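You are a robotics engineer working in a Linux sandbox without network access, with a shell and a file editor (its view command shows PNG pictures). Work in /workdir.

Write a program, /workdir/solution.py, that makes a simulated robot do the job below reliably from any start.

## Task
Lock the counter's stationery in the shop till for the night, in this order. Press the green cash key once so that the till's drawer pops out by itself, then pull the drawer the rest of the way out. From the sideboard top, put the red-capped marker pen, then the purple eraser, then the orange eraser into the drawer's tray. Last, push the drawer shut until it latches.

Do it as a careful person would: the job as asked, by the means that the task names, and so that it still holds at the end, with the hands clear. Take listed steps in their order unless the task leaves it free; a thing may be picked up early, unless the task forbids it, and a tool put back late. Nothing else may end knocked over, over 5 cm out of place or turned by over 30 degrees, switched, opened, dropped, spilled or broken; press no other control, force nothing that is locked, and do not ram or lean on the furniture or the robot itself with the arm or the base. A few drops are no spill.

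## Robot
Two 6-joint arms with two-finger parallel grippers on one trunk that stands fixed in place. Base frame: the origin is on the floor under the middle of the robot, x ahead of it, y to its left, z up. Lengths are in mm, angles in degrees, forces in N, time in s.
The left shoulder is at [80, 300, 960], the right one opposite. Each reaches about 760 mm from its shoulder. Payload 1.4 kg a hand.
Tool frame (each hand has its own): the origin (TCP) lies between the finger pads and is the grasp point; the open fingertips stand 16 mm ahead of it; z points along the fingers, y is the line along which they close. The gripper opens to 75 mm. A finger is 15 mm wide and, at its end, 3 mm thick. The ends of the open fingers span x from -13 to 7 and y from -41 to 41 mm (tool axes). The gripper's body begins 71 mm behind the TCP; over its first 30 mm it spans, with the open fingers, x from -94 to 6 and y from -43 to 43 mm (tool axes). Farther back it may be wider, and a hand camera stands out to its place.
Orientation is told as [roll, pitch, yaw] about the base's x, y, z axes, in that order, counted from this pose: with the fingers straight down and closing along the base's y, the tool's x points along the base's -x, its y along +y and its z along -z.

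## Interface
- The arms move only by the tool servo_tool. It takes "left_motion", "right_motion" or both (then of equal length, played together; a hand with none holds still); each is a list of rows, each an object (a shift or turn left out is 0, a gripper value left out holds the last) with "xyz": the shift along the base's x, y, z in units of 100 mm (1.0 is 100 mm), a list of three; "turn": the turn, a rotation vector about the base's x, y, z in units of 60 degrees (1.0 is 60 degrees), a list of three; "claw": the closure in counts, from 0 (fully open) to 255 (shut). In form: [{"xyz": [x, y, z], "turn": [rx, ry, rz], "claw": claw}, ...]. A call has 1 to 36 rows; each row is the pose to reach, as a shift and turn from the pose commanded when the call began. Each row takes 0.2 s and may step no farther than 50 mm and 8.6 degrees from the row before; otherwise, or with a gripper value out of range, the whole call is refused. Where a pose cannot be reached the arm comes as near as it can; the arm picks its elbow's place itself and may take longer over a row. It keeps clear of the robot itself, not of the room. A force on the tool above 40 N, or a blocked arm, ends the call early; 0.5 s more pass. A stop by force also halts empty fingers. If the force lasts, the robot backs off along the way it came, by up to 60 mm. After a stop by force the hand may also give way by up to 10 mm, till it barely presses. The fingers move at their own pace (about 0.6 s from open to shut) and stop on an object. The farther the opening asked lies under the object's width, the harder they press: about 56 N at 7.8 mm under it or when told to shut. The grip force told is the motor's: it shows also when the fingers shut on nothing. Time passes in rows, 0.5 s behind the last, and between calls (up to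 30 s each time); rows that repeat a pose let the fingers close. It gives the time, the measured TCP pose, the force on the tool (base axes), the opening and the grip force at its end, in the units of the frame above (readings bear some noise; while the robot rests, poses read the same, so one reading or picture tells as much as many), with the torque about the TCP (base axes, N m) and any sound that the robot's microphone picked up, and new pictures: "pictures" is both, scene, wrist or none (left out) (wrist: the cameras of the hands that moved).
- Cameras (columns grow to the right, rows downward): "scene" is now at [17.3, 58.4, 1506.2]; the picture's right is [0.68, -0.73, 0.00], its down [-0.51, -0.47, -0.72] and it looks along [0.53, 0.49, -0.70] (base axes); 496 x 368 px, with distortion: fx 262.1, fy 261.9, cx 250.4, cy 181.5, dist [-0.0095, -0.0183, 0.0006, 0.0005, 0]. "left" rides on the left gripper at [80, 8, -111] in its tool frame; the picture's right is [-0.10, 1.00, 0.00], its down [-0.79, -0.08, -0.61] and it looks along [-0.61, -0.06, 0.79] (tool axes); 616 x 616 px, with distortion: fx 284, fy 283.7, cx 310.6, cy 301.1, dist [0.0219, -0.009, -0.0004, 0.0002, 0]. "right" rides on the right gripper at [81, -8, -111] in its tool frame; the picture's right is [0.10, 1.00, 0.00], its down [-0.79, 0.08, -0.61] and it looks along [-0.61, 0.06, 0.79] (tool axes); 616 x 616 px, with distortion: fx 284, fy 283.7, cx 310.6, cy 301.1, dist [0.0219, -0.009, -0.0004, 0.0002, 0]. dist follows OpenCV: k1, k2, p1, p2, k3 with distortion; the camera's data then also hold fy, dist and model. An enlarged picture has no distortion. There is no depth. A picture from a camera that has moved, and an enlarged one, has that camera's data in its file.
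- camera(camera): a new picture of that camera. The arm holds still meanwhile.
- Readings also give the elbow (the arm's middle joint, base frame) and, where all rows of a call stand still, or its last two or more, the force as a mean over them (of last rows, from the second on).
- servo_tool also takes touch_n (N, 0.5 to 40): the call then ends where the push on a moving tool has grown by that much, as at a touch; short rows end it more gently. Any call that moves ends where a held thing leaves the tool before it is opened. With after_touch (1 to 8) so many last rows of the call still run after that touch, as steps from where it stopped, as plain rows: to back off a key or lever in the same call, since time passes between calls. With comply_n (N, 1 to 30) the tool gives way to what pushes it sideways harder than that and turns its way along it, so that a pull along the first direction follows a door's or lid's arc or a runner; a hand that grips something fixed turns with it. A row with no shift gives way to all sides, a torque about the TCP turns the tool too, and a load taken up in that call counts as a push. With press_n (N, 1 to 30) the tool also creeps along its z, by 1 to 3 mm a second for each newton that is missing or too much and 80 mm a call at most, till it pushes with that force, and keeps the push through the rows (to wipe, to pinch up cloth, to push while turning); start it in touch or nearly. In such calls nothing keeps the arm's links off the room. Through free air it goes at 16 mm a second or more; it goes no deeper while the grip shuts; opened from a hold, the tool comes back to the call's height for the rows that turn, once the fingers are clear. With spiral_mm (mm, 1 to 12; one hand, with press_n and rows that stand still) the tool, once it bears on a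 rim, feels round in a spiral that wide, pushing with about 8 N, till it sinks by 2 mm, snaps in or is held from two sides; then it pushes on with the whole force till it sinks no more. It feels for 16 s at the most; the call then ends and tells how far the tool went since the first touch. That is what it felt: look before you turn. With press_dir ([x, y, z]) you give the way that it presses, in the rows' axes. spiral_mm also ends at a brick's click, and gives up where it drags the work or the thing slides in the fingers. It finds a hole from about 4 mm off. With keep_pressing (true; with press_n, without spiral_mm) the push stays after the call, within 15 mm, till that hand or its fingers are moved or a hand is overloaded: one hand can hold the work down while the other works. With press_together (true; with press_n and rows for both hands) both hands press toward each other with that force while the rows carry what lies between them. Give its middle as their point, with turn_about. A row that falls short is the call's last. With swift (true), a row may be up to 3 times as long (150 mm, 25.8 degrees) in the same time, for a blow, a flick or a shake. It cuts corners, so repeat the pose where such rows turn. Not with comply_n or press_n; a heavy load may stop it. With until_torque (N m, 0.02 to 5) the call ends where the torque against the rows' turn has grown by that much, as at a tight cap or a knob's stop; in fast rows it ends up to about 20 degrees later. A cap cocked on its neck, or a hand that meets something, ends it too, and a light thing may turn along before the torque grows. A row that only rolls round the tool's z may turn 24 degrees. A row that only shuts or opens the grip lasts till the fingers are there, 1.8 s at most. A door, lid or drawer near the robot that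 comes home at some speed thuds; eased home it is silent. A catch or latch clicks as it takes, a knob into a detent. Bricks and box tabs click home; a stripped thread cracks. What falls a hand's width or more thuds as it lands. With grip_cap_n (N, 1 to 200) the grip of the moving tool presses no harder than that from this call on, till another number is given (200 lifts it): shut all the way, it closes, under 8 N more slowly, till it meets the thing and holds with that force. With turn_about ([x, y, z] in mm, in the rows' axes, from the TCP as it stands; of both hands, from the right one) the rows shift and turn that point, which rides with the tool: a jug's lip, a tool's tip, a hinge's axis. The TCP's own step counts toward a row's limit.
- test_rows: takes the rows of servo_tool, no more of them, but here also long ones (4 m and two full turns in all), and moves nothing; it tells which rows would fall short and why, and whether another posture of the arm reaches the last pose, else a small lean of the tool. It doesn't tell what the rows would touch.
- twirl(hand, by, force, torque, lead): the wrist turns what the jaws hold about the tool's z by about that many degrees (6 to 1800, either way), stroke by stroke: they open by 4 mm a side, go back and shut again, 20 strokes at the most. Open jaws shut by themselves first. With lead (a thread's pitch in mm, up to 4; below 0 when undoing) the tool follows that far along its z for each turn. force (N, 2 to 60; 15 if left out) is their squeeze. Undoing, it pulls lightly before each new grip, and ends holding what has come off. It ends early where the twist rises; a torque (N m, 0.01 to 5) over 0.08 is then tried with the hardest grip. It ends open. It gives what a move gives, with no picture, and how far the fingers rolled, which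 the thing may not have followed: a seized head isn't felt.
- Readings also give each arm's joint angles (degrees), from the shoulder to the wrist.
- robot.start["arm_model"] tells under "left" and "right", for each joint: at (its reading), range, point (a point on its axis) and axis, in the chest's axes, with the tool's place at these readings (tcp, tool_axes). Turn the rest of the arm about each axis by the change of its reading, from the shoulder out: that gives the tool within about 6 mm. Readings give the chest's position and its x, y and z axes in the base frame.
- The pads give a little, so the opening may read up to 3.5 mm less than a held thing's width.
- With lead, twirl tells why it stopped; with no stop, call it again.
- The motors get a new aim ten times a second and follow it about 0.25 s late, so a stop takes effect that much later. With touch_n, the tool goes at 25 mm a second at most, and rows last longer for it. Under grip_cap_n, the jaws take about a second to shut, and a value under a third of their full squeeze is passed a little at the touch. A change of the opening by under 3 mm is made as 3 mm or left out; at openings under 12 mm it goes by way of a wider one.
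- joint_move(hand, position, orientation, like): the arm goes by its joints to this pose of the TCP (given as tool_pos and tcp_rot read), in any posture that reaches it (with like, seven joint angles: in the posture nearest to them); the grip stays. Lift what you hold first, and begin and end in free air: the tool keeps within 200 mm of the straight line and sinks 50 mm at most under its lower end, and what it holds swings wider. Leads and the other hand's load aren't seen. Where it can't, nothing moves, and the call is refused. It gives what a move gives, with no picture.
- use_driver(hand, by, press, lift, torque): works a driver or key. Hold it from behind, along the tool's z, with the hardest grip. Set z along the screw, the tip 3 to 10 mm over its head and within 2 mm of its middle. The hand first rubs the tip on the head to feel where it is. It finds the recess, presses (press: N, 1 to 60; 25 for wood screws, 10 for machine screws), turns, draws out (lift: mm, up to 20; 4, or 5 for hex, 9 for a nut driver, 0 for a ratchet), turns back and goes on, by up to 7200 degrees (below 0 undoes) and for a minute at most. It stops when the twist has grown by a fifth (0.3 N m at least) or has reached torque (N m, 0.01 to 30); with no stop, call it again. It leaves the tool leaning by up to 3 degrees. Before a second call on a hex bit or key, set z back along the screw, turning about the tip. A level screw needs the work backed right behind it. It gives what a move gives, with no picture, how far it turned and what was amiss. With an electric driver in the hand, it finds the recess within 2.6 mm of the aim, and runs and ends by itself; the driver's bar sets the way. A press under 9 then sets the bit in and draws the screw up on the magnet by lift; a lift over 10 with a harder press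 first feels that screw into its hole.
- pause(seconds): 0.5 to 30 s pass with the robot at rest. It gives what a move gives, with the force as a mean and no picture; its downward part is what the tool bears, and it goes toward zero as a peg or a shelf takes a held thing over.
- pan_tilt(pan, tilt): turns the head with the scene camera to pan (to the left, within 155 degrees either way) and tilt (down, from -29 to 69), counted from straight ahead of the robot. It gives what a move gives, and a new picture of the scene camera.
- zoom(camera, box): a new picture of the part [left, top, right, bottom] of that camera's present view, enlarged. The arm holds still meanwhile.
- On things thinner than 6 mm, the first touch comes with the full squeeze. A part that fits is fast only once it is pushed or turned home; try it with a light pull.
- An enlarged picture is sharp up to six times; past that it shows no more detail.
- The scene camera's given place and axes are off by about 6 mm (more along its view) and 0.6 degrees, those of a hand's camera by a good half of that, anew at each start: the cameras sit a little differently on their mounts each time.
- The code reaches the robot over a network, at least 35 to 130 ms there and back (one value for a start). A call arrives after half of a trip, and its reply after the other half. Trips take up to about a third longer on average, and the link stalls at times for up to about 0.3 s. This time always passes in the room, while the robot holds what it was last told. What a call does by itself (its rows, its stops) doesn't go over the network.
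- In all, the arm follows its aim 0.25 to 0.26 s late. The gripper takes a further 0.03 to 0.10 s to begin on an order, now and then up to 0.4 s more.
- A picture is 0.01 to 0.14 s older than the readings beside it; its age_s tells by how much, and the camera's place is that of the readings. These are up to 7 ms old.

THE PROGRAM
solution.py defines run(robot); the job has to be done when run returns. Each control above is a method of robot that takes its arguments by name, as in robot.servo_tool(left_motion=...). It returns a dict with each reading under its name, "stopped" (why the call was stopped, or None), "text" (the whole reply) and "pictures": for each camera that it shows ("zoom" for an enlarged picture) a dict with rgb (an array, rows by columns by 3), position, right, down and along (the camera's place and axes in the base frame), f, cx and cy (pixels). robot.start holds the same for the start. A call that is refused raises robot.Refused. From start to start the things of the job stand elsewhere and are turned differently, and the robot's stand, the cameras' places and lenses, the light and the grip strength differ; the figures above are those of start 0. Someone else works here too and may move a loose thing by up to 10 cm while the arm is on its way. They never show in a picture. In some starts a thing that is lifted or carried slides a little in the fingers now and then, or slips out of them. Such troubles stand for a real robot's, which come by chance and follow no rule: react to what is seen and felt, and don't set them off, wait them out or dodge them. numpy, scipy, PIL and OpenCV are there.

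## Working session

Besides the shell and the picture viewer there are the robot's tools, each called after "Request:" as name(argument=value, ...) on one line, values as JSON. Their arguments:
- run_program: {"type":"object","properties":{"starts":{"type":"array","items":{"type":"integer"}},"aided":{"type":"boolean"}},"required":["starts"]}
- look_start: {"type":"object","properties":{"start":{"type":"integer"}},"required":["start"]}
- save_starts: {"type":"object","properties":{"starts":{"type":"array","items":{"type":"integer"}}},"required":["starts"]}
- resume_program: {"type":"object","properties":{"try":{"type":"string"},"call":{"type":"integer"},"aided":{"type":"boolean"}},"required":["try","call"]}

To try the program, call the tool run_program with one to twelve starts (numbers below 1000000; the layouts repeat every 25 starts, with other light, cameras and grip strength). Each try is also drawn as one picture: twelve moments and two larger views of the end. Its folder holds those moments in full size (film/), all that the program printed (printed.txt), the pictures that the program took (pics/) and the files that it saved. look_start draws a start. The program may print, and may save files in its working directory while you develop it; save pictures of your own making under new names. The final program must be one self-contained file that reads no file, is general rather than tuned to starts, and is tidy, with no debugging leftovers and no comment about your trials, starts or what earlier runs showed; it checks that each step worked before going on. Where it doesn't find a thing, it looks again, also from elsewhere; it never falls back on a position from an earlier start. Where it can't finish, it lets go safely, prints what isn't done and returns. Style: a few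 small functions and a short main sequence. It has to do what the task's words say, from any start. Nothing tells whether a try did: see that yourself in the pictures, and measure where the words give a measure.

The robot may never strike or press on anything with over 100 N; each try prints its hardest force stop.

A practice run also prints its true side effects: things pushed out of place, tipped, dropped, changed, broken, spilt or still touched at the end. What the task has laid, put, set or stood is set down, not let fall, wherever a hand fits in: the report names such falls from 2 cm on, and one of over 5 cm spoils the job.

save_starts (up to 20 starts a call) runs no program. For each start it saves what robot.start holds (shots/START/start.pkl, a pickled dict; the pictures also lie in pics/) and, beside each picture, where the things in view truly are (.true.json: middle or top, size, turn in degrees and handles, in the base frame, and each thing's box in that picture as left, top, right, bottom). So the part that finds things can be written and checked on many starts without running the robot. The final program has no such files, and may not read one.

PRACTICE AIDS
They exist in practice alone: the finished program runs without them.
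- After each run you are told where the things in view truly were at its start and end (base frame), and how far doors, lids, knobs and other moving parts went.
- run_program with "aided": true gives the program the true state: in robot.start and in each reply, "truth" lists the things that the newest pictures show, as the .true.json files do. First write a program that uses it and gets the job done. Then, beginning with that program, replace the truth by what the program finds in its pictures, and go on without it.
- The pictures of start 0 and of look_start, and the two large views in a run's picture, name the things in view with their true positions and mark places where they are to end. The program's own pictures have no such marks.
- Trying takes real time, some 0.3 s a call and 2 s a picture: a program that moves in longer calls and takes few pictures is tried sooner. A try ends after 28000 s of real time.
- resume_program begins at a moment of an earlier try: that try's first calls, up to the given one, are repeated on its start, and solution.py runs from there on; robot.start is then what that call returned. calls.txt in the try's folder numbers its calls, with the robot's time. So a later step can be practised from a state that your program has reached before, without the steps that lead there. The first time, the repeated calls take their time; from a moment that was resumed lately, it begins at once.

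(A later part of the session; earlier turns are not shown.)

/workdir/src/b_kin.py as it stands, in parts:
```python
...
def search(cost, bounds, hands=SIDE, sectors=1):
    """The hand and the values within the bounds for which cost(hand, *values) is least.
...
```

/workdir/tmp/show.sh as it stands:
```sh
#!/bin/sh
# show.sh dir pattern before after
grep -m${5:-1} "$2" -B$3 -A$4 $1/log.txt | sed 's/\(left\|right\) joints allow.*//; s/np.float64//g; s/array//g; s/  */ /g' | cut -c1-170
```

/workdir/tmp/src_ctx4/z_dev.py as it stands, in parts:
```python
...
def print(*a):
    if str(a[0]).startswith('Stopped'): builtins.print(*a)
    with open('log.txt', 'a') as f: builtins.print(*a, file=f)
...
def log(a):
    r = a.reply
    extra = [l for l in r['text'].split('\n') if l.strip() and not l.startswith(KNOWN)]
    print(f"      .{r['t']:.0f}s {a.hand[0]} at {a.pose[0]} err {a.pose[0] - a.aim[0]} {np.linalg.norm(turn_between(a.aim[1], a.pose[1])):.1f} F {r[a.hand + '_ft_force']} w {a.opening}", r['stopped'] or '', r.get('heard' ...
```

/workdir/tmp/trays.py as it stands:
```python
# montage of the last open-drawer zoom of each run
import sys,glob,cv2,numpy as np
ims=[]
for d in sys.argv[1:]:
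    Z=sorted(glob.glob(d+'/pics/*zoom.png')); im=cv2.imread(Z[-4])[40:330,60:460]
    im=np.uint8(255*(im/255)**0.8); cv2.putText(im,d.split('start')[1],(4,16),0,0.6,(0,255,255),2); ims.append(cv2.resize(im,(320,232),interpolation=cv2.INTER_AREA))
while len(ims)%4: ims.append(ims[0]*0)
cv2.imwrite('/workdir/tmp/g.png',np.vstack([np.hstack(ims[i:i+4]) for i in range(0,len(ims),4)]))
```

```bash
cd /workdir; python3 tmp/summ.py runs/022_start{705,707,708,709,716} | cut -c1-200; python3 tmp/trays.py runs/022_*
```

```text
022_start705 D-1 449s key c0.9 e(2,13,15)s0.9 | c0.9 e(0,5,15)s0.9 pr-2T D101 PULL w16 D149
 mar l c3.2 h35>-93 t46>48 e(-5,-14,13)s0.9 t-4 w16 L1 D149 d(10,6)z25 s0.9
 pur l c6.5 h-16>-27 t39>46 det9.3 e(-6,-20,12)s0.8 t-1 w22 L10 D146 d(2,5)z22 s0.8
 ora l c11.2 h0>-18 t51>52 det9.4 e(-2,-13,14)s0.8 t-3 w21 L33 L-3 D149 d(230,372)z6 s0.9
 ora l c13.5 h6>-98 t52>42 det10.6 e(-2,-18,15)s0.9 t1 w21 L3 D149 d(155,248)z6 s0.9
 ora l c6.2 h-29>-30 t35>54 e(-9,-16,11)s0.9 t-0 w21 L14 D149 d(9,6)z22 s0.9
 PUSH 11T D-1
022_start707 D-1 364s key c0.6 e(-10,7,-2)s0.9 | c0.5 e(-3,0,-2)s0.9 pr-3T D102 PULL w16 D149
 mar l c1.5 h-55>-96 t30>30 e(3,-7,-8)s0.9 t2 w16 L3 D139 d(1,5)z25 s0.7
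 pur l c4.5 h-17>-2 t45>44 det3.8 e(8,-7,-7)s0.9 t2 w61 tr!0.11 L9 D135 d(-7,-0)z22 s1.0
 ora l c9.9 h-13>-90 t34>28 det9.0 e(12,-6,-6)s0.9 t4 w0 D135 d(249,162)z6 s0.9
 ora l c7.5 h-9>-91 t47>32 det6.3 e(12,-7,-7)s0.8 t5 w21 L-4 D135 d(6,8)z22 s0.9
 PUSH -3T D-1
022_start708 D-1 362s key c0.6 e(9,4,7)s1.0 pr0T D102 PULL w16 D150
 mar r c4.8 h-11>89 t47>46 det2.8 e(-7,-3,-5)s0.9 t2 w15 L0 D150 d(130,265)z9 s0.9
 mar r c2.7 h-33>95 t38>38 e(-4,13,9)s0.9 t-0 w17 L-5 D145 d(24,9)z25 s0.9
 pur r c2.8 h6>-1 t22>28 e(-3,14,5)s1.0 t3 w61 L3 D139 d(2,9)z22 s0.9
 ora r c11.6 h5>-12 t51>35 det9.9 e(2,12,7)s0.7 t6 w22 L2 D137 d(13,21)z22 s0.7
 PUSH 2T D-1
022_start709 D0 322s key c0.7 e(-3,-3,0)s0.9 pr3T D103 PULL w16 D151
 mar l c2.4 h-14>-92 t44>46 e(-8,-5,0)s0.9 t3 w16 L2 D149 d(6,12)z25 s0.8
 pur l c8.5 h-58>-28 t51>48 det9.7 e(-9,-11,1)s0.7 t7 w21 L8 D149 d(-3,-0)z22 s0.9
 ora l c6.2 h-54>-91 t46>45 det5.4 e(-8,-10,0)s0.8 t3 w21 L21 <<279s left hand out of reach, approached as far as the arm can: ro>> D149 d(19,6)z22 s0.6
 PUSH 12T D0
022_start716 D-1 355s key c0.5 e(10,-3,0)s0.9 pr1T D101 PULL w16 D148
 mar l c1.4 h-15>-97 t31>31 e(-9,3,11)s0.9 t-8 w16 L-0 D142 d(1,1)z25 s0.6
 pur r c1.7 h23>88 t45>38 e(5,8,5)s0.7 t3 w21 L-4 D138 d(5,-4)z22 s1.0
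 ora l c2.4 h-74>-92 t42>30 e(-0,6,12)s0.8 t-6 w0 D138 d(102,216)z6 s0.9
 ora l c2.0 h-75>-90 t34>29 e(-1,6,13)s0.8 t-8 w21 L2 D138 d(10,-2)z22 s0.9
 PUSH 0T D-1
```

View /workdir/tmp/g.png

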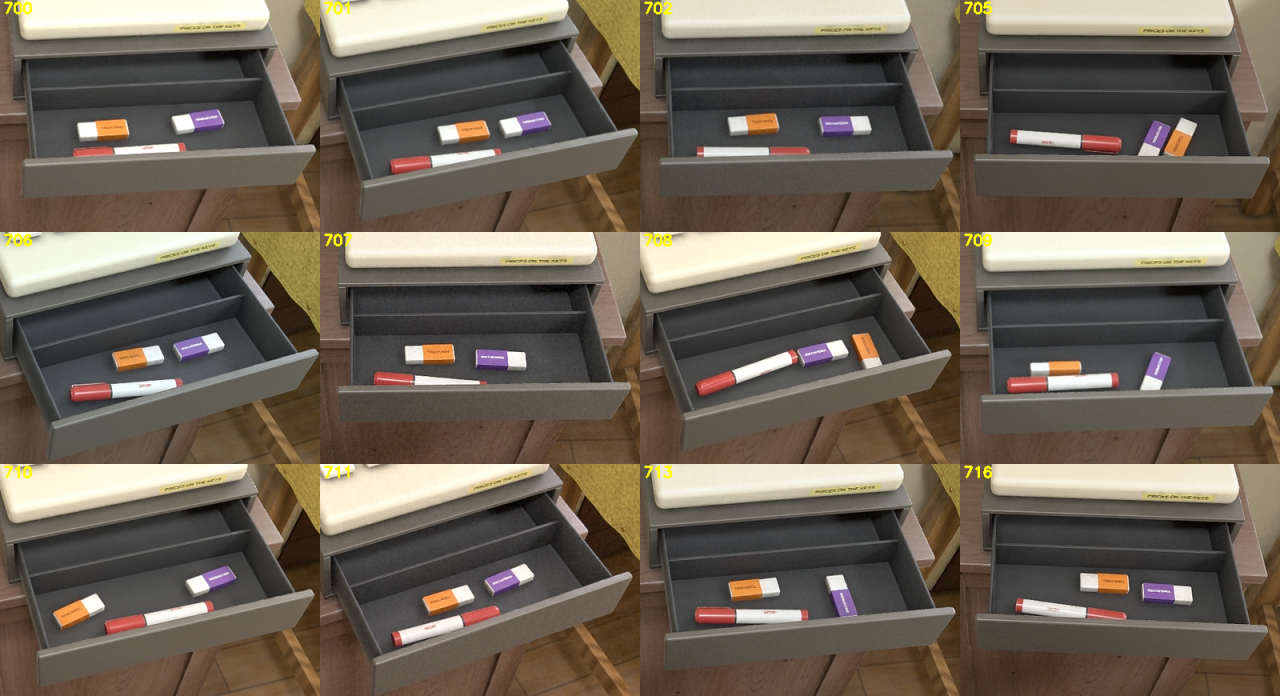

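```bash
cd /workdir && tmp/show.sh runs/022_start709 "laid 2[01]" 9 4 1; echo; python3 - <<'E'
import re,numpy as np
for i,l in enumerate(open('/workdir/runs/022_start707/log.txt')):
    m=re.search(r'err \[(.*?)\] (\S+) F \[(.*?)\]',l)
    if not m:
        if l.startswith(('CARRY','PUSH','PULL','   travel','   touched','   laid')): print(i,re.sub(r'np.float64|array| +',' ',l.strip())[:130])
        continue
    e=np.array(m[1].split(),float); F=np.array(m[3].split(','),float)
    if np.linalg.norm(e)>16 or abs(e[1])>7 or np.linalg.norm(F)>16: print(i,re.sub(r'(left|right) joints.*','',re.sub(' +',' ',l.strip())))
E
```

```text
 .268s l at [630. 83.9 856.3] err [ 1.6 -0.3 -8.3] 0.6 F [7.3, -2.4, -1.7] w 20.7 
 travel (15, 6) 0.0
 .272s l at [ 468.4 -103.1 937.6] err [0.1 0.3 5.5] 0.7 F [-9.6, 6.3, -3.0] w 20.7 
 .273s l at [ 469.9 -104.3 859.9] err [ 1.6 -0.9 7.8] 0.5 F [0.1, 0.8, 1.1] w 20.7 
 .274s l at [ 468.5 -103.8 854.1] err [ 1.2 -1. 6. ] 0.5 F [0.1, -0.7, 2.3] w 20.7 
 .275s l at [ 470.2 -105. 853.4] err [ 3. -2.4 9.3] 1.1 F [3.5, -3.1, 2.4] w 20.7 
 .276s l at [ 471.4 -105.6 852.9] err [ 4.2 -3. 12.8] 1.6 F [0.9, -0.7, 3.7] w 20.7 
 .277s l at [ 474.2 -107.7 853.3] err [ 7. -5.1 17.2] 2.6 F [2.4, -2.2, 2.6] w 20.7 
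 .277s l at [ 475.2 -107.8 853.2] err [ 8. -5.2 21.1] 2.9 F [2.9, -2.5, 4.8] w 20.7 
 laid 21.094617123898956 [ 6.9 -4.4 21.1]
 .279s l at [ 475.7 -107.9 852.4] err [ 8.5 -5.3 20.3] 3.2 F [1.8, -1.6, -0.6] w 34.8 left hand out of reach, approached as far as the arm can: row 1 (row 1: the arm can'
 .281s l at [ 467.3 -100.7 921.4] err [ -1. 2.7 -10.7] 1.9 F [-0.7, 0.2, -2.3] w 34.8 
 .282s l at [468.3 -94.9 961. ] err [ -0.2 -0.1 -10.2] 2.2 F [-1.4, 0.8, -2.3] w 34.8 
 travel (0, 0) 0.02

3 travel (0, 0) 0.0
6 travel (0, 0) 0.0
14 travel (0, 0) 0.0
22 travel (3, 0) 0.0
37 .38s r at [ 607. -232.1 946.4] err [ 3.7 0.6 17.5] 1.8 F [5.3, 1.0, 5.4] w 0.0 
40 travel (0, 0) 0.0
47 PULL Plan(cost= (2.3101981894307426e-08), hand='right', values= ([-0. , 0.3, 10. , -0. ]))
48 travel (0, 0) 0.0
65 .70s r at [ 354.2 -120.6 871.7] err [16.8 0.3 5. ] 3.0 F [12.9, 2.5, 3.0] w 17.0 
71 travel (6, 0) 0.0
78 CARRY marker pen Plan(cost= (1.4647806635854248), hand='left', values= ([ -55.3, 29.6, -0.8, 0. , 33.5, -278.2, 50.1, -96.4, 30.1,
80 travel (0, 0) 0.0
96 touched 2.0620629695225716 [ 2.1 -0.3 2.2] width 15.6
99 travel (15, 10) 0.0
110 laid 2.761407962594376 [ 2.9 -2.6 2.8]
114 travel (3, 0) 0.0
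121 CARRY purple eraser Plan(cost= (4.5375783872487885), hand='left', values= ([ -17. , 45.2, 0.2, -0. , 35.9, -232.9, -36.5, -2.5, 44
124 travel (0, 6) 0.0
139 .178s l at [666.6 163.7 810.7] err [ 4.9 0.4 18.2] 1.4 F [-6.6, 1.9, 5.1] w 74.8 
140 .180s l at [669. 164.3 810.7] err [ 7.3 1. 18.2] 2.1 F [-1.3, 0.5, 4.2] w 60.9 
141 touched 2.228458169230521 [ 8.7 -0.7 2.2] width 60.9
144 travel (15, 10) 0.11
153 .193s l at [ 448.3 -159.7 841.2] err [ 1.9 -2.5 16.7] 1.4 F [-1.3, -0.1, 3.8] w 60.9 
154 laid 8.74010762108287 [ 2.9 -1. 8.7]
155 .194s l at [ 449.9 -162.1 843.2] err [ 3.5 -4.9 18.7] 2.2 F [0.5, -0.3, -0.1] w 74.8 
158 travel (3, 3) 0.0
166 CARRY orange eraser Plan(cost= (9.929576097636923), hand='left', values= ([ -12.9, 34. , -19. , 0. , 9.3, -232.1, 44.7, -90.3, 28.
169 travel (0, 10) 0.01
183 .251s l at [640.3 71.7 818.4] err [ 2.2 -0.6 16.2] 1.1 F [10.4, -1.5, 4.4] w 35.7 
184 .252s l at [639.9 70.6 817.9] err [ 1.8 -1.7 19.7] 1.3 F [0.6, 0.3, 5.9] w 35.7 
186 touched 3.6595141485952354 [ 0.4 0.1 -2.5] width 0.0
187 .254s l at [637.8 64.5 817.7] err [-0.3 -7.8 19.5] 2.3 F [-1.0, 0.7, 4.8] w 35.4 
190 travel (10, 0) 0.01
197 CARRY orange eraser Plan(cost= (7.541259769566387), hand='left', values= ([ -8.6, 46.6, -8.9, -0.3, 13.3, -235.3, 41. , -90.9, 32.
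200 travel (0, 10) 0.0
204 .291s l at [679.2 87.3 900. ] err [ 3. -2.1 5.9] 0.7 F [-15.5, 5.9, -0.9] w 39.1 
208 .293s l at [686.7 84.5 854. ] err [1.4 0. 5.1] 0.6 F [-15.2, 5.1, -0.5] w 39.1 
215 .299s l at [696.7 82.1 815. ] err [ 3.9 0.2 17.1] 1.2 F [-1.0, -0.7, 3.7] w 38.8 
216 .300s l at [697.2 81.2 814.9] err [ 4.4 -0.7 21. ] 1.3 F [-5.1, 1.9, 4.4] w 39.1 
217 .301s l at [700.1 81.8 814.9] err [ 7.3 -0.1 21. ] 2.2 F [-0.6, -0.3, 2.5] w 21.4 
218 touched 4.966596136723865 [ 6.2 -0.1 5. ] width 21.4
221 travel (22, 6) 0.0
233 laid -3.5405525539965765 [ 2.6 -3.8 -3.5]
237 travel (3, 0) 0.0
244 PUSH Plan(cost= (0.4607291591723625), hand='right', values= ([ 0. , 4.2, 42.9, -77. ]))
245 travel (0, 10) 0.0
254 .346s r at [ 457.4 -120.9 852.2] err [-13.9 -2.4 -8.3] 2.6 F [-6.8, -3.1, 0.0] w 0.0 
255 .346s r at [ 461. -120.8 852.5] err [-14.3 -2.3 -8. ] 2.8 F [-7.1, -2.2, 1.2] w 0.0 
256 .347s r at [ 463.3 -120.3 852.4] err [-16. -3. -10.6] 3.2 F [-6.8, -3.4, 0.6] w 0.0 
257 .348s r at [ 465.7 -120. 852.7] err [-17.5 -3.5 -12.8] 3.8 F [-7.2, -3.1, -0.7] w 0.0 
258 .349s r at [ 467.2 -119.9 853.8] err [-20. -4.1 -14.2] 4.3 F [-10.7, -3.0, 0.9] w 0.0 
259 .350s r at [ 470.6 -120. 854.3] err [-20.6 -4.2 -13.7] 4.4 F [-8.2, -2.4, -0.1] w 0.0 
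260 .350s r at [ 472.7 -120. 854.6] err [-22.5 -4.9 -15.9] 4.8 F [-9.0, -2.4, -0.6] w 0.0 
261 .351s r at [ 476. -119.5 855.3] err [-23.2 -5.1 -17.7] 5.2 F [-8.7, -2.7, -1.0] w 0.0 
262 .352s r at [ 479.2 -118.8 857.1] err [-24. -4.8 -18.4] 5.5 F [-7.8, -2.7, -1.1] w 0.0 
263 .352s r at [ 481.4 -119. 859.2] err [-25.8 -5. -18.8] 5.7 F [-8.7, -2.9, -1.3] w 0.0 
264 .353s r at [ 486.1 -119. 859.8] err [-25.1 -5.2 -19.9] 5.9 F [-10.5, -3.9, -0.5] w 0.0 
265 .354s r at [ 491.4 -118.3 862.2] err [-23.8 -4.6 -18.9] 5.7 F [-8.2, -3.0, -0.3] w 0.0 click 
269 travel (10, 0) 0.0
```

Request:
run_program(starts=[703,704,712,714,715,717,718,719,720,721,722,723])

```text
start 703: the program ran to its end; ended at 310 s after 176 calls; force stops 0; side effects: none; picture: runs/023_start703/film.png
truly, at the start (base frame, mm): cash till key middle [737.0, 197.0, 934.0], slid to -0.0 (shut 0.0, open 4.0); till drawer middle [669.0, 287.0, 832.0], slid to 0.0 (shut 0.0, open 150.0); marker pen middle [456.0, 401.0, 809.0], turned 27.0 degrees; eraser middle [355.0, 423.0, 806.0], turned -48.0 degrees; eraser middle [576.0, 501.0, 806.0], turned 158.0 degrees; twenty pence till key middle [578.0, 355.0, 934.0], slid to -0.0 (shut 0.0, open 4.0); coin middle [368.0, 495.0, 801.0], turned -45.0 degrees; fifty pence till key middle [618.0, 315.0, 934.0], slid to -0.0 (shut 0.0, open 4.0); one pound fifty till key middle [658.0, 276.0, 934.0], slid to -0.0 (shut 0.0, open 4.0); clear till key middle [697.0, 236.0, 934.0], slid to -0.0 (shut 0.0, open 4.0); shop till middle [707.0, 325.0, 902.0], turned -45.0 degrees; cash box lid middle [500.0, 670.0, 876.0], turned to -0.0 degrees (shut 0.0, open 105.0); cash box middle [502.0, 672.0, 826.0], turned -45.0 degrees; top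 sideboard drawer middle [334.0, 631.0, 630.0], slid to 0.0 (shut 0.0, open 308.0)
truly, at the end (base frame, mm): cash till key middle [737.0, 197.0, 934.0], slid to -0.0 (shut 0.0, open 4.0); till drawer middle [566.0, 184.0, 832.0], slid to 144.9 (shut 0.0, open 150.0); marker pen middle [527.0, 112.0, 824.0], turned -51.0 degrees; till coin tray top [525.0, 143.0, 816.0], turned -45.0 degrees; eraser middle [598.0, 103.0, 822.0], turned -43.0 degrees; eraser middle [628.0, 533.0, 806.0], turned 109.0 degrees
truly, parts that move: cash till key slides from 0 (shut) to 4 (open) mm: -0 at the start, -0 to 4 on the way, -0 at the end; till drawer slides from 0 (shut) to 150 (open) mm: 0 at the start, 0 to 150 on the way, 144.9 at the end; twenty pence till key slides from 0 (shut) to 4 (open) mm: -0 at the start, -0 to -0 on the way, -0 at the end; fifty pence till key slides from 0 (shut) to 4 (open) mm: -0 at the start, -0 to -0 on the way, -0 at the end; one pound fifty till key slides from 0 (shut) to 4 (open) mm: -0 at the start, -0 to -0 on the way, -0 at the end; clear till key slides from 0 (shut) to 4 (open) mm: -0 at the start, -0 to -0 on the way, -0 at the end; cash box lid turns from 0 (shut) to 105 (open) degrees: -0 at the start, -0 to -0 on the way, -0 at the end; top sideboard drawer slides from 0 (shut) to 308 (open) mm: 0 at the start, 0 to 0 on the way, 0 at the end
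Stopped: the orange eraser cannot be reached safely. Not done: fill tray, shut drawer.

start 704: the program ran to its end; ended at 337 s after 211 calls; force stops 0; side effects: none; picture: runs/023_start704/film.png
truly, at the start (base frame, mm): cash till key middle [660.0, -182.0, 934.0], slid to -0.0 (shut 0.0, open 4.0); till drawer middle [676.0, -70.0, 832.0], slid to 0.0 (shut 0.0, open 150.0); marker pen middle [563.0, 326.0, 809.0], turned -86.0 degrees; till coin tray top [617.0, -70.0, 816.0], turned -90.0 degrees; eraser middle [675.0, 212.0, 806.0], turned -41.0 degrees; eraser middle [696.0, 283.0, 806.0], turned 48.0 degrees; coin middle [610.0, 290.0, 801.0], turned -90.0 degrees; clear till key middle [660.0, -126.0, 934.0], slid to -0.0 (shut 0.0, open 4.0); bag of carded red buttons middle [570.0, -575.0, 765.0], turned -86.0 degrees; one pound fifty till key middle [660.0, -70.0, 934.0], slid to -0.0 (shut 0.0, open 4.0); twenty pence till key middle [660.0, 42.0, 934.0], slid to -0.0 (shut 0.0, open 4.0); fifty pence till key middle [660.0, -14.0, 934.0], slid to -0.0 (shut 0.0, open 4.0); top sideboard drawer middle [682.0, 410.0, 630.0], slid to 0.0 (shut 0.0, open 308.0); cash box lid middle [828.0, 320.0, 876.0], turned to -0.0 degrees (shut 0.0, open 105.0); shop till middle [730.0, -70.0, 902.0], turned -90.0 degrees; cash box middle [830.0, 320.0, 826.0], turned -90.0 degrees
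truly, at the end (base frame, mm): cash till key middle [660.0, -182.0, 934.0], slid to -0.0 (shut 0.0, open 4.0); till drawer middle [676.0, -70.0, 832.0], slid to -0.0 (shut 0.0, open 150.0); marker pen middle [597.0, -22.0, 825.0], turned -97.0 degrees; till coin tray top [617.0, -70.0, 816.0], turned -90.0 degrees; eraser middle [629.0, -33.0, 822.0], turned -87.0 degrees
truly, parts that move: cash till key slides from 0 (shut) to 4 (open) mm: -0 at the start, -0 to 3.6 on the way, -0 at the end; till drawer slides from 0 (shut) to 150 (open) mm: 0 at the start, 0 to 150 on the way, -0 at the end; clear till key slides from 0 (shut) to 4 (open) mm: -0 at the start, -0 to -0 on the way, -0 at the end; one pound fifty till key slides from 0 (shut) to 4 (open) mm: -0 at the start, -0 to -0 on the way, -0 at the end; twenty pence till key slides from 0 (shut) to 4 (open) mm: -0 at the start, -0 to -0 on the way, -0 at the end; fifty pence till key slides from 0 (shut) to 4 (open) mm: -0 at the start, -0 to -0 on the way, -0 at the end; top sideboard drawer slides from 0 (shut) to 308 (open) mm: 0 at the start, 0 to 0 on the way, 0 at the end; cash box lid turns from 0 (shut) to 105 (open) degrees: -0 at the start, -0 to -0 on the way, -0 at the end

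start 712: the program ran to its end; ended at 324 s after 192 calls; force stops 0; side effects: none; picture: runs/023_start712/film.png
truly, at the start (base frame, mm): cash till key middle [710.0, -232.0, 934.0], slid to -0.0 (shut 0.0, open 4.0); till drawer middle [726.0, -120.0, 832.0], slid to 0.0 (shut 0.0, open 150.0); marker pen middle [640.0, 254.0, 809.0], turned -121.0 degrees; eraser middle [631.0, 130.0, 806.0], turned -165.0 degrees; eraser middle [716.0, 150.0, 806.0], turned 88.0 degrees; coin middle [660.0, 240.0, 801.0], turned -90.0 degrees; clear till key middle [710.0, -176.0, 934.0], slid to -0.0 (shut 0.0, open 4.0); one pound fifty till key middle [710.0, -120.0, 934.0], slid to -0.0 (shut 0.0, open 4.0); fifty pence till key middle [710.0, -64.0, 934.0], slid to -0.0 (shut 0.0, open 4.0); bag of carded red buttons middle [620.0, -625.0, 765.0], turned -86.0 degrees; top sideboard drawer middle [732.0, 360.0, 630.0], slid to 0.0 (shut 0.0, open 308.0); twenty pence till key middle [710.0, -8.0, 934.0], slid to -0.0 (shut 0.0, open 4.0)
truly, at the end (base frame, mm): cash till key middle [710.0, -232.0, 934.0], slid to -0.0 (shut 0.0, open 4.0); till drawer middle [726.0, -120.0, 832.0], slid to -0.0 (shut 0.0, open 150.0); marker pen middle [658.0, -65.0, 825.0], turned 89.0 degrees; eraser middle [684.0, -62.0, 822.0], turned 89.0 degrees
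truly, parts that move: cash till key slides from 0 (shut) to 4 (open) mm: -0 at the start, -0 to 4 on the way, -0 at the end; till drawer slides from 0 (shut) to 150 (open) mm: 0 at the start, 0 to 150 on the way, -0 at the end; clear till key slides from 0 (shut) to 4 (open) mm: -0 at the start, -0 to -0 on the way, -0 at the end; one pound fifty till key slides from 0 (shut) to 4 (open) mm: -0 at the start, -0 to -0 on the way, -0 at the end; fifty pence till key slides from 0 (shut) to 4 (open) mm: -0 at the start, -0 to -0 on the way, -0 at the end; top sideboard drawer slides from 0 (shut) to 308 (open) mm: 0 at the start, 0 to 0 on the way, 0 at the end; twenty pence till key slides from 0 (shut) to 4 (open) mm: -0 at the start, -0 to -0 on the way, -0 at the end; cash box key turns from 0 (shut) to 90 (open) degrees: 0 at the start, 0 to 0 on the way, 0 at the end

start 714: the program ran to its end; ended at 305 s after 182 calls; force stops 0; side effects: none; picture: runs/023_start714/film.png
truly, at the start (base frame, mm): cash till key middle [710.0, -232.0, 934.0], slid to -0.0 (shut 0.0, open 4.0); till drawer middle [726.0, -120.0, 832.0], slid to 0.0 (shut 0.0, open 150.0); marker pen middle [647.0, 307.0, 809.0], turned 45.0 degrees; eraser middle [607.0, 189.0, 806.0], turned 111.0 degrees; eraser middle [751.0, 163.0, 806.0], turned -60.0 degrees; coin middle [660.0, 240.0, 801.0], turned -90.0 degrees; clear till key middle [710.0, -176.0, 934.0], slid to -0.0 (shut 0.0, open 4.0); one pound fifty till key middle [710.0, -120.0, 934.0], slid to -0.0 (shut 0.0, open 4.0); fifty pence till key middle [710.0, -64.0, 934.0], slid to -0.0 (shut 0.0, open 4.0); bag of carded red buttons middle [620.0, -625.0, 765.0], turned -86.0 degrees; top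 sideboard drawer middle [732.0, 360.0, 630.0], slid to 0.0 (shut 0.0, open 308.0); twenty pence till key middle [710.0, -8.0, 934.0], slid to -0.0 (shut 0.0, open 4.0)
truly, at the end (base frame, mm): cash till key middle [710.0, -232.0, 934.0], slid to -0.0 (shut 0.0, open 4.0); till drawer middle [726.0, -120.0, 832.0], slid to -0.0 (shut 0.0, open 150.0); eraser middle [703.0, -46.0, 822.0], turned -85.0 degrees
truly, parts that move: cash till key slides from 0 (shut) to 4 (open) mm: -0 at the start, -0 to 3.1 on the way, -0 at the end; till drawer slides from 0 (shut) to 150 (open) mm: 0 at the start, 0 to 150 on the way, -0 at the end; clear till key slides from 0 (shut) to 4 (open) mm: -0 at the start, -0 to -0 on the way, -0 at the end; one pound fifty till key slides from 0 (shut) to 4 (open) mm: -0 at the start, -0 to -0 on the way, -0 at the end; fifty pence till key slides from 0 (shut) to 4 (open) mm: -0 at the start, -0 to -0 on the way, -0 at the end; top sideboard drawer slides from 0 (shut) to 308 (open) mm: 0 at the start, 0 to 0 on the way, 0 at the end; twenty pence till key slides from 0 (shut) to 4 (open) mm: -0 at the start, -0 to -0 on the way, -0 at the end; cash box key turns from 0 (shut) to 90 (open) degrees: 0 at the start, 0 to 0 on the way, 0 at the end

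start 715: the program ran to its end; ended at 318 s after 203 calls; force stops 0; side effects: none; picture: runs/023_start715/film.png
truly, at the start (base frame, mm): cash till key middle [737.0, 197.0, 934.0], slid to -0.0 (shut 0.0, open 4.0); till drawer middle [669.0, 287.0, 832.0], slid to 0.0 (shut 0.0, open 150.0); marker pen middle [397.0, 466.0, 809.0], turned -112.0 degrees; till coin tray top [627.0, 245.0, 816.0], turned -45.0 degrees; eraser middle [479.0, 400.0, 806.0], turned -137.0 degrees; eraser middle [558.0, 482.0, 806.0], turned 117.0 degrees; twenty pence till key middle [578.0, 355.0, 934.0], slid to -0.0 (shut 0.0, open 4.0); coin middle [368.0, 495.0, 801.0], turned -45.0 degrees; fifty pence till key middle [618.0, 315.0, 934.0], slid to -0.0 (shut 0.0, open 4.0); one pound fifty till key middle [658.0, 276.0, 934.0], slid to -0.0 (shut 0.0, open 4.0); clear till key middle [697.0, 236.0, 934.0], slid to -0.0 (shut 0.0, open 4.0); shop till middle [707.0, 325.0, 902.0], turned -45.0 degrees; cash box lid middle [500.0, 670.0, 876.0], turned to -0.0 degrees (shut 0.0, open 105.0); cash box middle [502.0, 672.0, 826.0], turned -45.0 degrees; top sideboard drawer middle [334.0, 631.0, 630.0], slid to 0.0 (shut 0.0, open 308.0)
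truly, at the end (base frame, mm): cash till key middle [737.0, 197.0, 934.0], slid to -0.0 (shut 0.0, open 4.0); till drawer middle [669.0, 287.0, 832.0], slid to -0.0 (shut 0.0, open 150.0); marker pen middle [595.0, 262.0, 825.0], turned 128.0 degrees; till coin tray top [627.0, 245.0, 816.0], turned -45.0 degrees; eraser middle [586.0, 327.0, 822.0], turned 136.0 degrees
truly, parts that move: cash till key slides from 0 (shut) to 4 (open) mm: -0 at the start, -0 to 4 on the way, -0 at the end; till drawer slides from 0 (shut) to 150 (open) mm: 0 at the start, 0 to 150 on the way, -0 at the end; twenty pence till key slides from 0 (shut) to 4 (open) mm: -0 at the start, -0 to -0 on the way, -0 at the end; fifty pence till key slides from 0 (shut) to 4 (open) mm: -0 at the start, -0 to -0 on the way, -0 at the end; one pound fifty till key slides from 0 (shut) to 4 (open) mm: -0 at the start, -0 to -0 on the way, -0 at the end; clear till key slides from 0 (shut) to 4 (open) mm: -0 at the start, -0 to -0 on the way, -0 at the end; cash box lid turns from 0 (shut) to 105 (open) degrees: -0 at the start, -0 to -0 on the way, -0 at the end; top sideboard drawer slides from 0 (shut) to 308 (open) mm: 0 at the start, 0 to 0 on the way, 0 at the end

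start 717: the program ran to its end; ended at 378 s after 197 calls; force stops 0; side effects: none; picture: runs/023_start717/film.png
truly, at the start (base frame, mm): cash till key middle [660.0, -282.0, 934.0], slid to -0.0 (shut 0.0, open 4.0); till drawer middle [676.0, -170.0, 832.0], slid to 0.0 (shut 0.0, open 150.0); marker pen middle [629.0, 213.0, 809.0], turned -13.0 degrees; eraser middle [571.0, 110.0, 806.0], turned -79.0 degrees; eraser middle [656.0, 127.0, 806.0], turned 160.0 degrees; coin middle [610.0, 190.0, 801.0], turned -90.0 degrees; clear till key middle [660.0, -226.0, 934.0], slid to -0.0 (shut 0.0, open 4.0); one pound fifty till key middle [660.0, -170.0, 934.0], slid to -0.0 (shut 0.0, open 4.0); fifty pence till key middle [660.0, -114.0, 934.0], slid to -0.0 (shut 0.0, open 4.0); twenty pence till key middle [660.0, -58.0, 934.0], slid to -0.0 (shut 0.0, open 4.0); top sideboard drawer middle [682.0, 310.0, 630.0], slid to 0.0 (shut 0.0, open 308.0); shop till middle [730.0, -170.0, 902.0], turned -90.0 degrees; bag of carded red buttons middle [570.0, -675.0, 765.0], turned -86.0 degrees; cash box lid middle [828.0, 220.0, 876.0], turned to -0.0 degrees (shut 0.0, open 105.0); floral cotton square middle [722.0, 587.0, 801.0], its own corners [[572.0, 742.0, 801.0], [568.0, 460.0, 803.0], [854.0, 444.0, 801.0], [860.0, 727.0, 803.0]], 100% lying open; cash box middle [830.0, 220.0, 826.0], turned -90.0 degrees
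truly, at the end (base frame, mm): cash till key middle [660.0, -282.0, 934.0], slid to -0.0 (shut 0.0, open 4.0); till drawer middle [676.0, -170.0, 832.0], slid to -0.0 (shut 0.0, open 150.0); marker pen middle [599.0, -112.0, 824.0], turned -92.0 degrees; till coin tray top [617.0, -170.0, 816.0], turned -90.0 degrees; eraser middle [649.0, -78.0, 822.0], turned 96.0 degrees
truly, parts that move: cash till key slides from 0 (shut) to 4 (open) mm: -0 at the start, -0 to 4 on the way, -0 at the end; till drawer slides from 0 (shut) to 150 (open) mm: 0 at the start, 0 to 150 on the way, -0 at the end; clear till key slides from 0 (shut) to 4 (open) mm: -0 at the start, -0 to -0 on the way, -0 at the end; one pound fifty till key slides from 0 (shut) to 4 (open) mm: -0 at the start, -0 to -0 on the way, -0 at the end; fifty pence till key slides from 0 (shut) to 4 (open) mm: -0 at the start, -0 to -0 on the way, -0 at the end; twenty pence till key slides from 0 (shut) to 4 (open) mm: -0 at the start, -0 to -0 on the way, -0 at the end; top sideboard drawer slides from 0 (shut) to 308 (open) mm: 0 at the start, 0 to 0 on the way, 0 at the end; cash box lid turns from 0 (shut) to 105 (open) degrees: -0 at the start, -0 to -0 on the way, -0 at the end

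start 718: the program ran to its end; ended at 385 s after 234 calls; force stops 0; side effects: none; picture: runs/023_start718/film.png
truly, at the start (base frame, mm): cash till key middle [660.0, -82.0, 934.0], slid to -0.0 (shut 0.0, open 4.0); till drawer middle [676.0, 30.0, 832.0], slid to 0.0 (shut 0.0, open 150.0); marker pen middle [569.0, 351.0, 809.0], turned -94.0 degrees; till coin tray top [617.0, 30.0, 816.0], turned -90.0 degrees; eraser middle [672.0, 368.0, 806.0], turned -95.0 degrees; eraser middle [669.0, 290.0, 806.0], turned -81.0 degrees; coin middle [610.0, 390.0, 801.0], turned -90.0 degrees; bag of carded red buttons middle [570.0, -475.0, 765.0], turned -86.0 degrees; twenty pence till key middle [660.0, 142.0, 934.0], slid to -0.0 (shut 0.0, open 4.0); bag of carded blue buttons middle [505.0, -575.0, 765.0], turned -95.0 degrees; fifty pence till key middle [660.0, 86.0, 934.0], slid to -0.0 (shut 0.0, open 4.0); one pound fifty till key middle [660.0, 30.0, 934.0], slid to -0.0 (shut 0.0, open 4.0); clear till key middle [660.0, -26.0, 934.0], slid to -0.0 (shut 0.0, open 4.0); top sideboard drawer middle [682.0, 510.0, 630.0], slid to 0.0 (shut 0.0, open 308.0); cash box lid middle [828.0, 420.0, 876.0], turned to -0.0 degrees (shut 0.0, open 105.0)
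truly, at the end (base frame, mm): cash till key middle [660.0, -82.0, 934.0], slid to -0.0 (shut 0.0, open 4.0); till drawer middle [676.0, 30.0, 832.0], slid to -0.0 (shut 0.0, open 150.0); eraser middle [641.0, 52.0, 822.0], turned -92.0 degrees
truly, parts that move: cash till key slides from 0 (shut) to 4 (open) mm: -0 at the start, -0 to 3.5 on the way, -0 at the end; till drawer slides from 0 (shut) to 150 (open) mm: 0 at the start, 0 to 150 on the way, -0 at the end; twenty pence till key slides from 0 (shut) to 4 (open) mm: -0 at the start, -0 to -0 on the way, -0 at the end; fifty pence till key slides from 0 (shut) to 4 (open) mm: -0 at the start, -0 to -0 on the way, -0 at the end; one pound fifty till key slides from 0 (shut) to 4 (open) mm: -0 at the start, -0 to -0 on the way, -0 at the end; clear till key slides from 0 (shut) to 4 (open) mm: -0 at the start, -0 to -0 on the way, -0 at the end; top sideboard drawer slides from 0 (shut) to 308 (open) mm: 0 at the start, 0 to 0 on the way, 0 at the end; cash box lid turns from 0 (shut) to 105 (open) degrees: -0 at the start, -0 to -0 on the way, -0 at the end

start 719: the program ran to its end; ended at 260 s after 178 calls; force stops 0; side effects: none; picture: runs/023_start719/film.png
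truly, at the start (base frame, mm): cash till key middle [666.0, 267.0, 934.0], slid to -0.0 (shut 0.0, open 4.0); till drawer middle [598.0, 357.0, 832.0], slid to 0.0 (shut 0.0, open 150.0); marker pen middle [366.0, 476.0, 809.0], turned 7.0 degrees; till coin tray top [556.0, 316.0, 816.0], turned -45.0 degrees; eraser middle [465.0, 540.0, 806.0], turned -121.0 degrees; twenty pence till key middle [508.0, 426.0, 934.0], slid to -0.0 (shut 0.0, open 4.0); fifty pence till key middle [547.0, 386.0, 934.0], slid to -0.0 (shut 0.0, open 4.0); one pound fifty till key middle [587.0, 346.0, 934.0], slid to -0.0 (shut 0.0, open 4.0); clear till key middle [626.0, 307.0, 934.0], slid to -0.0 (shut 0.0, open 4.0); shop till middle [636.0, 396.0, 902.0], turned -45.0 degrees
truly, at the end (base frame, mm): cash till key middle [666.0, 267.0, 934.0], slid to -0.0 (shut 0.0, open 4.0); till drawer middle [598.0, 358.0, 832.0], slid to -0.0 (shut 0.0, open 150.0); till coin tray top [557.0, 316.0, 816.0], turned -45.0 degrees; eraser middle [486.0, 379.0, 822.0], turned -133.0 degrees
truly, parts that move: cash till key slides from 0 (shut) to 4 (open) mm: -0 at the start, -0 to 4 on the way, -0 at the end; till drawer slides from 0 (shut) to 150 (open) mm: 0 at the start, 0 to 150 on the way, -0 at the end; twenty pence till key slides from 0 (shut) to 4 (open) mm: -0 at the start, -0 to -0 on the way, -0 at the end; fifty pence till key slides from 0 (shut) to 4 (open) mm: -0 at the start, -0 to -0 on the way, -0 at the end; one pound fifty till key slides from 0 (shut) to 4 (open) mm: -0 at the start, -0 to -0 on the way, -0 at the end; clear till key slides from 0 (shut) to 4 (open) mm: -0 at the start, -0 to -0 on the way, -0 at the end; cash box lid turns from 0 (shut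) to 105 (open) degrees: -0 at the start, -0 to -0 on the way, -0 at the end; cash box key turns from 0 (shut) to 90 (open) degrees: 0 at the start, 0 to 0 on the way, 0 at the end

start 720: the program ran to its end; ended at 316 s after 213 calls; force stops 0; side effects: none; picture: runs/023_start720/film.png
truly, at the start (base frame, mm): cash till key middle [666.0, 267.0, 934.0], slid to -0.0 (shut 0.0, open 4.0); till drawer middle [598.0, 357.0, 832.0], slid to 0.0 (shut 0.0, open 150.0); till coin tray top [556.0, 316.0, 816.0], turned -45.0 degrees; eraser middle [380.0, 525.0, 806.0], turned -160.0 degrees; eraser middle [527.0, 595.0, 806.0], turned 21.0 degrees; twenty pence till key middle [508.0, 426.0, 934.0], slid to -0.0 (shut 0.0, open 4.0); fifty pence till key middle [547.0, 386.0, 934.0], slid to -0.0 (shut 0.0, open 4.0); one pound fifty till key middle [587.0, 346.0, 934.0], slid to -0.0 (shut 0.0, open 4.0); clear till key middle [626.0, 307.0, 934.0], slid to -0.0 (shut 0.0, open 4.0); shop till middle [636.0, 396.0, 902.0], turned -45.0 degrees
truly, at the end (base frame, mm): cash till key middle [666.0, 267.0, 934.0], slid to -0.0 (shut 0.0, open 4.0); till drawer middle [598.0, 357.0, 832.0], slid to -0.0 (shut 0.0, open 150.0); till coin tray top [557.0, 316.0, 816.0], turned -45.0 degrees; eraser middle [499.0, 395.0, 822.0], turned -31.0 degrees
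truly, parts that move: cash till key slides from 0 (shut) to 4 (open) mm: -0 at the start, -0 to 4 on the way, -0 at the end; till drawer slides from 0 (shut) to 150 (open) mm: 0 at the start, 0 to 150 on the way, -0 at the end; twenty pence till key slides from 0 (shut) to 4 (open) mm: -0 at the start, -0 to -0 on the way, -0 at the end; fifty pence till key slides from 0 (shut) to 4 (open) mm: -0 at the start, -0 to -0 on the way, -0 at the end; one pound fifty till key slides from 0 (shut) to 4 (open) mm: -0 at the start, -0 to -0 on the way, -0 at the end; clear till key slides from 0 (shut) to 4 (open) mm: -0 at the start, -0 to -0 on the way, -0 at the end; cash box lid turns from 0 (shut) to 105 (open) degrees: -0 at the start, -0 to -0 on the way, -0 at the end; cash box key turns from 0 (shut) to 90 (open) degrees: 0 at the start, 0 to 0 on the way, 0 at the end

start 721: the program ran to its end; ended at 325 s after 189 calls; force stops 0; side effects: none; picture: runs/023_start721/film.png
truly, at the start (base frame, mm): cash till key middle [660.0, -182.0, 934.0], slid to -0.0 (shut 0.0, open 4.0); till drawer middle [676.0, -70.0, 832.0], slid to 0.0 (shut 0.0, open 150.0); marker pen middle [668.0, 301.0, 809.0], turned 59.0 degrees; till coin tray top [617.0, -70.0, 816.0], turned -90.0 degrees; eraser middle [573.0, 193.0, 806.0], turned 146.0 degrees; eraser middle [696.0, 182.0, 806.0], turned -137.0 degrees; coin middle [610.0, 290.0, 801.0], turned -90.0 degrees; clear till key middle [660.0, -126.0, 934.0], slid to -0.0 (shut 0.0, open 4.0); bag of carded red buttons middle [570.0, -575.0, 765.0], turned -86.0 degrees; one pound fifty till key middle [660.0, -70.0, 934.0], slid to -0.0 (shut 0.0, open 4.0); twenty pence till key middle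 [660.0, 42.0, 934.0], slid to -0.0 (shut 0.0, open 4.0); fifty pence till key middle [660.0, -14.0, 934.0], slid to -0.0 (shut 0.0, open 4.0); top sideboard drawer middle [682.0, 410.0, 630.0], slid to 0.0 (shut 0.0, open 308.0); cash box lid middle [828.0, 320.0, 876.0], turned to -0.0 degrees (shut 0.0, open 105.0); cash box middle [830.0, 320.0, 826.0], turned -90.0 degrees; shop till middle [730.0, -70.0, 902.0], turned -90.0 degrees
truly, at the end (base frame, mm): cash till key middle [660.0, -182.0, 934.0], slid to -0.0 (shut 0.0, open 4.0); till drawer middle [676.0, -70.0, 832.0], slid to -0.0 (shut 0.0, open 150.0); marker pen middle [596.0, -32.0, 825.0], turned -96.0 degrees; eraser middle [640.0, -60.0, 822.0], turned -92.0 degrees
truly, parts that move: cash till key slides from 0 (shut) to 4 (open) mm: -0 at the start, -0 to 4 on the way, -0 at the end; till drawer slides from 0 (shut) to 150 (open) mm: 0 at the start, 0 to 150 on the way, -0 at the end; clear till key slides from 0 (shut) to 4 (open) mm: -0 at the start, -0 to -0 on the way, -0 at the end; one pound fifty till key slides from 0 (shut) to 4 (open) mm: -0 at the start, -0 to -0 on the way, -0 at the end; twenty pence till key slides from 0 (shut) to 4 (open) mm: -0 at the start, -0 to -0 on the way, -0 at the end; fifty pence till key slides from 0 (shut) to 4 (open) mm: -0 at the start, -0 to -0 on the way, -0 at the end; top sideboard drawer slides from 0 (shut) to 308 (open) mm: 0 at the start, 0 to 0 on the way, 0 at the end; cash box lid turns from 0 (shut) to 105 (open) degrees: -0 at the start, -0 to -0 on the way, -0 at the end

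start 722: the program ran to its end; ended at 326 s after 204 calls; force stops 0; side effects: none; picture: runs/023_start722/film.png
truly, at the start (base frame, mm): cash till key middle [808.0, 126.0, 934.0], slid to -0.0 (shut 0.0, open 4.0); till drawer middle [739.0, 216.0, 832.0], slid to 0.0 (shut 0.0, open 150.0); marker pen middle [457.0, 459.0, 809.0], turned -81.0 degrees; till coin tray top [698.0, 175.0, 816.0], turned -45.0 degrees; eraser middle [450.0, 337.0, 806.0], turned 116.0 degrees; eraser middle [533.0, 293.0, 806.0], turned 40.0 degrees; coin middle [438.0, 424.0, 801.0], turned -45.0 degrees; twenty pence till key middle [649.0, 284.0, 934.0], slid to -0.0 (shut 0.0, open 4.0); cash box key middle [509.0, 536.0, 836.0], turned to 0.0 degrees (shut 0.0, open 90.0); fifty pence till key middle [689.0, 245.0, 934.0], slid to -0.0 (shut 0.0, open 4.0); cash box lid middle [571.0, 599.0, 876.0], turned to -0.0 degrees (shut 0.0, open 105.0); one pound fifty till key middle [728.0, 205.0, 934.0], slid to -0.0 (shut 0.0, open 4.0); cash box middle [573.0, 601.0, 826.0], turned -45.0 degrees; top sideboard drawer middle [404.0, 560.0, 630.0], slid to 0.0 (shut 0.0, open 308.0); clear till key middle [768.0, 165.0, 934.0], slid to -0.0 (shut 0.0, open 4.0); shop till middle [778.0, 255.0, 902.0], turned -45.0 degrees
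truly, at the end (base frame, mm): cash till key middle [808.0, 126.0, 934.0], slid to -0.0 (shut 0.0, open 4.0); till drawer middle [739.0, 216.0, 832.0], slid to 0.0 (shut 0.0, open 150.0); marker pen middle [655.0, 199.0, 825.0], turned -52.0 degrees; till coin tray top [698.0, 175.0, 816.0], turned -45.0 degrees; eraser middle [695.0, 205.0, 822.0], turned 127.0 degrees
truly, parts that move: cash till key slides from 0 (shut) to 4 (open) mm: -0 at the start, -0 to 2.9 on the way, -0 at the end; till drawer slides from 0 (shut) to 150 (open) mm: 0 at the start, 0 to 150 on the way, 0 at the end; twenty pence till key slides from 0 (shut) to 4 (open) mm: -0 at the start, -0 to -0 on the way, -0 at the end; cash box key turns from 0 (shut) to 90 (open) degrees: 0 at the start, 0 to 0 on the way, 0 at the end; fifty pence till key slides from 0 (shut) to 4 (open) mm: -0 at the start, -0 to -0 on the way, -0 at the end; cash box lid turns from 0 (shut) to 105 (open) degrees: -0 at the start, -0 to -0 on the way, -0 at the end; one pound fifty till key slides from 0 (shut) to 4 (open) mm: -0 at the start, -0 to -0 on the way, -0 at the end; top sideboard drawer slides from 0 (shut) to 308 (open) mm: 0 at the start, 0 to 0 on the way, 0 at the end

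start 723: the program ran to its end; ended at 338 s after 190 calls; force stops 0; side effects: none; picture: runs/023_start723/film.png
truly, at the start (base frame, mm): cash till key middle [610.0, -332.0, 934.0], slid to -0.0 (shut 0.0, open 4.0); till drawer middle [626.0, -220.0, 832.0], slid to 0.0 (shut 0.0, open 150.0); marker pen middle [547.0, 190.0, 809.0], turned -176.0 degrees; eraser middle [508.0, 111.0, 806.0], turned -131.0 degrees; eraser middle [654.0, 61.0, 806.0], turned -122.0 degrees; coin middle [560.0, 140.0, 801.0], turned -90.0 degrees; bag of carded red buttons middle [520.0, -725.0, 765.0], turned -86.0 degrees; bag of carded blue buttons middle [455.0, -825.0, 765.0], turned -95.0 degrees; top sideboard drawer middle [632.0, 260.0, 630.0], slid to 0.0 (shut 0.0, open 308.0); floral cotton square middle [672.0, 537.0, 801.0], its own corners [[522.0, 692.0, 801.0], [518.0, 410.0, 803.0], [804.0, 394.0, 801.0], [810.0, 677.0, 803.0]], 100% lying open; cash box lid middle [778.0, 170.0, 876.0], turned to -0.0 degrees (shut 0.0, open 105.0); cash box middle [780.0, 170.0, 826.0], turned -90.0 degrees; bag of carded green buttons middle [442.0, -965.0, 765.0], turned -76.0 degrees; clear till key middle [610.0, -276.0, 934.0], slid to -0.0 (shut 0.0, open 4.0)
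truly, at the end (base frame, mm): cash till key middle [610.0, -332.0, 934.0], slid to -0.0 (shut 0.0, open 4.0); till drawer middle [626.0, -220.0, 832.0], slid to -0.0 (shut 0.0, open 150.0); marker pen middle [547.0, -167.0, 825.0], turned 89.0 degrees; eraser middle [583.0, -167.0, 822.0], turned -96.0 degrees
truly, parts that move: cash till key slides from 0 (shut) to 4 (open) mm: -0 at the start, -0 to 4 on the way, -0 at the end; till drawer slides from 0 (shut) to 150 (open) mm: 0 at the start, 0 to 150 on the way, -0 at the end; top sideboard drawer slides from 0 (shut) to 308 (open) mm: 0 at the start, 0 to 0 on the way, 0 at the end; cash box lid turns from 0 (shut) to 105 (open) degrees: -0 at the start, -0 to -0 on the way, -0 at the end; clear till key slides from 0 (shut) to 4 (open) mm: -0 at the start, -0 to -0 on the way, -0 at the end; one pound fifty till key slides from 0 (shut) to 4 (open) mm: -0 at the start, -0 to -0 on the way, -0 at the end; sealer timer dial turns from 0 (shut) to 150 (open) degrees: 0 at the start, 0 to 0 on the way, 0 at the end; fifty pence till key slides from 0 (shut) to 4 (open) mm: -0 at the start, -0 to -0 on the way, -0 at the end
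```

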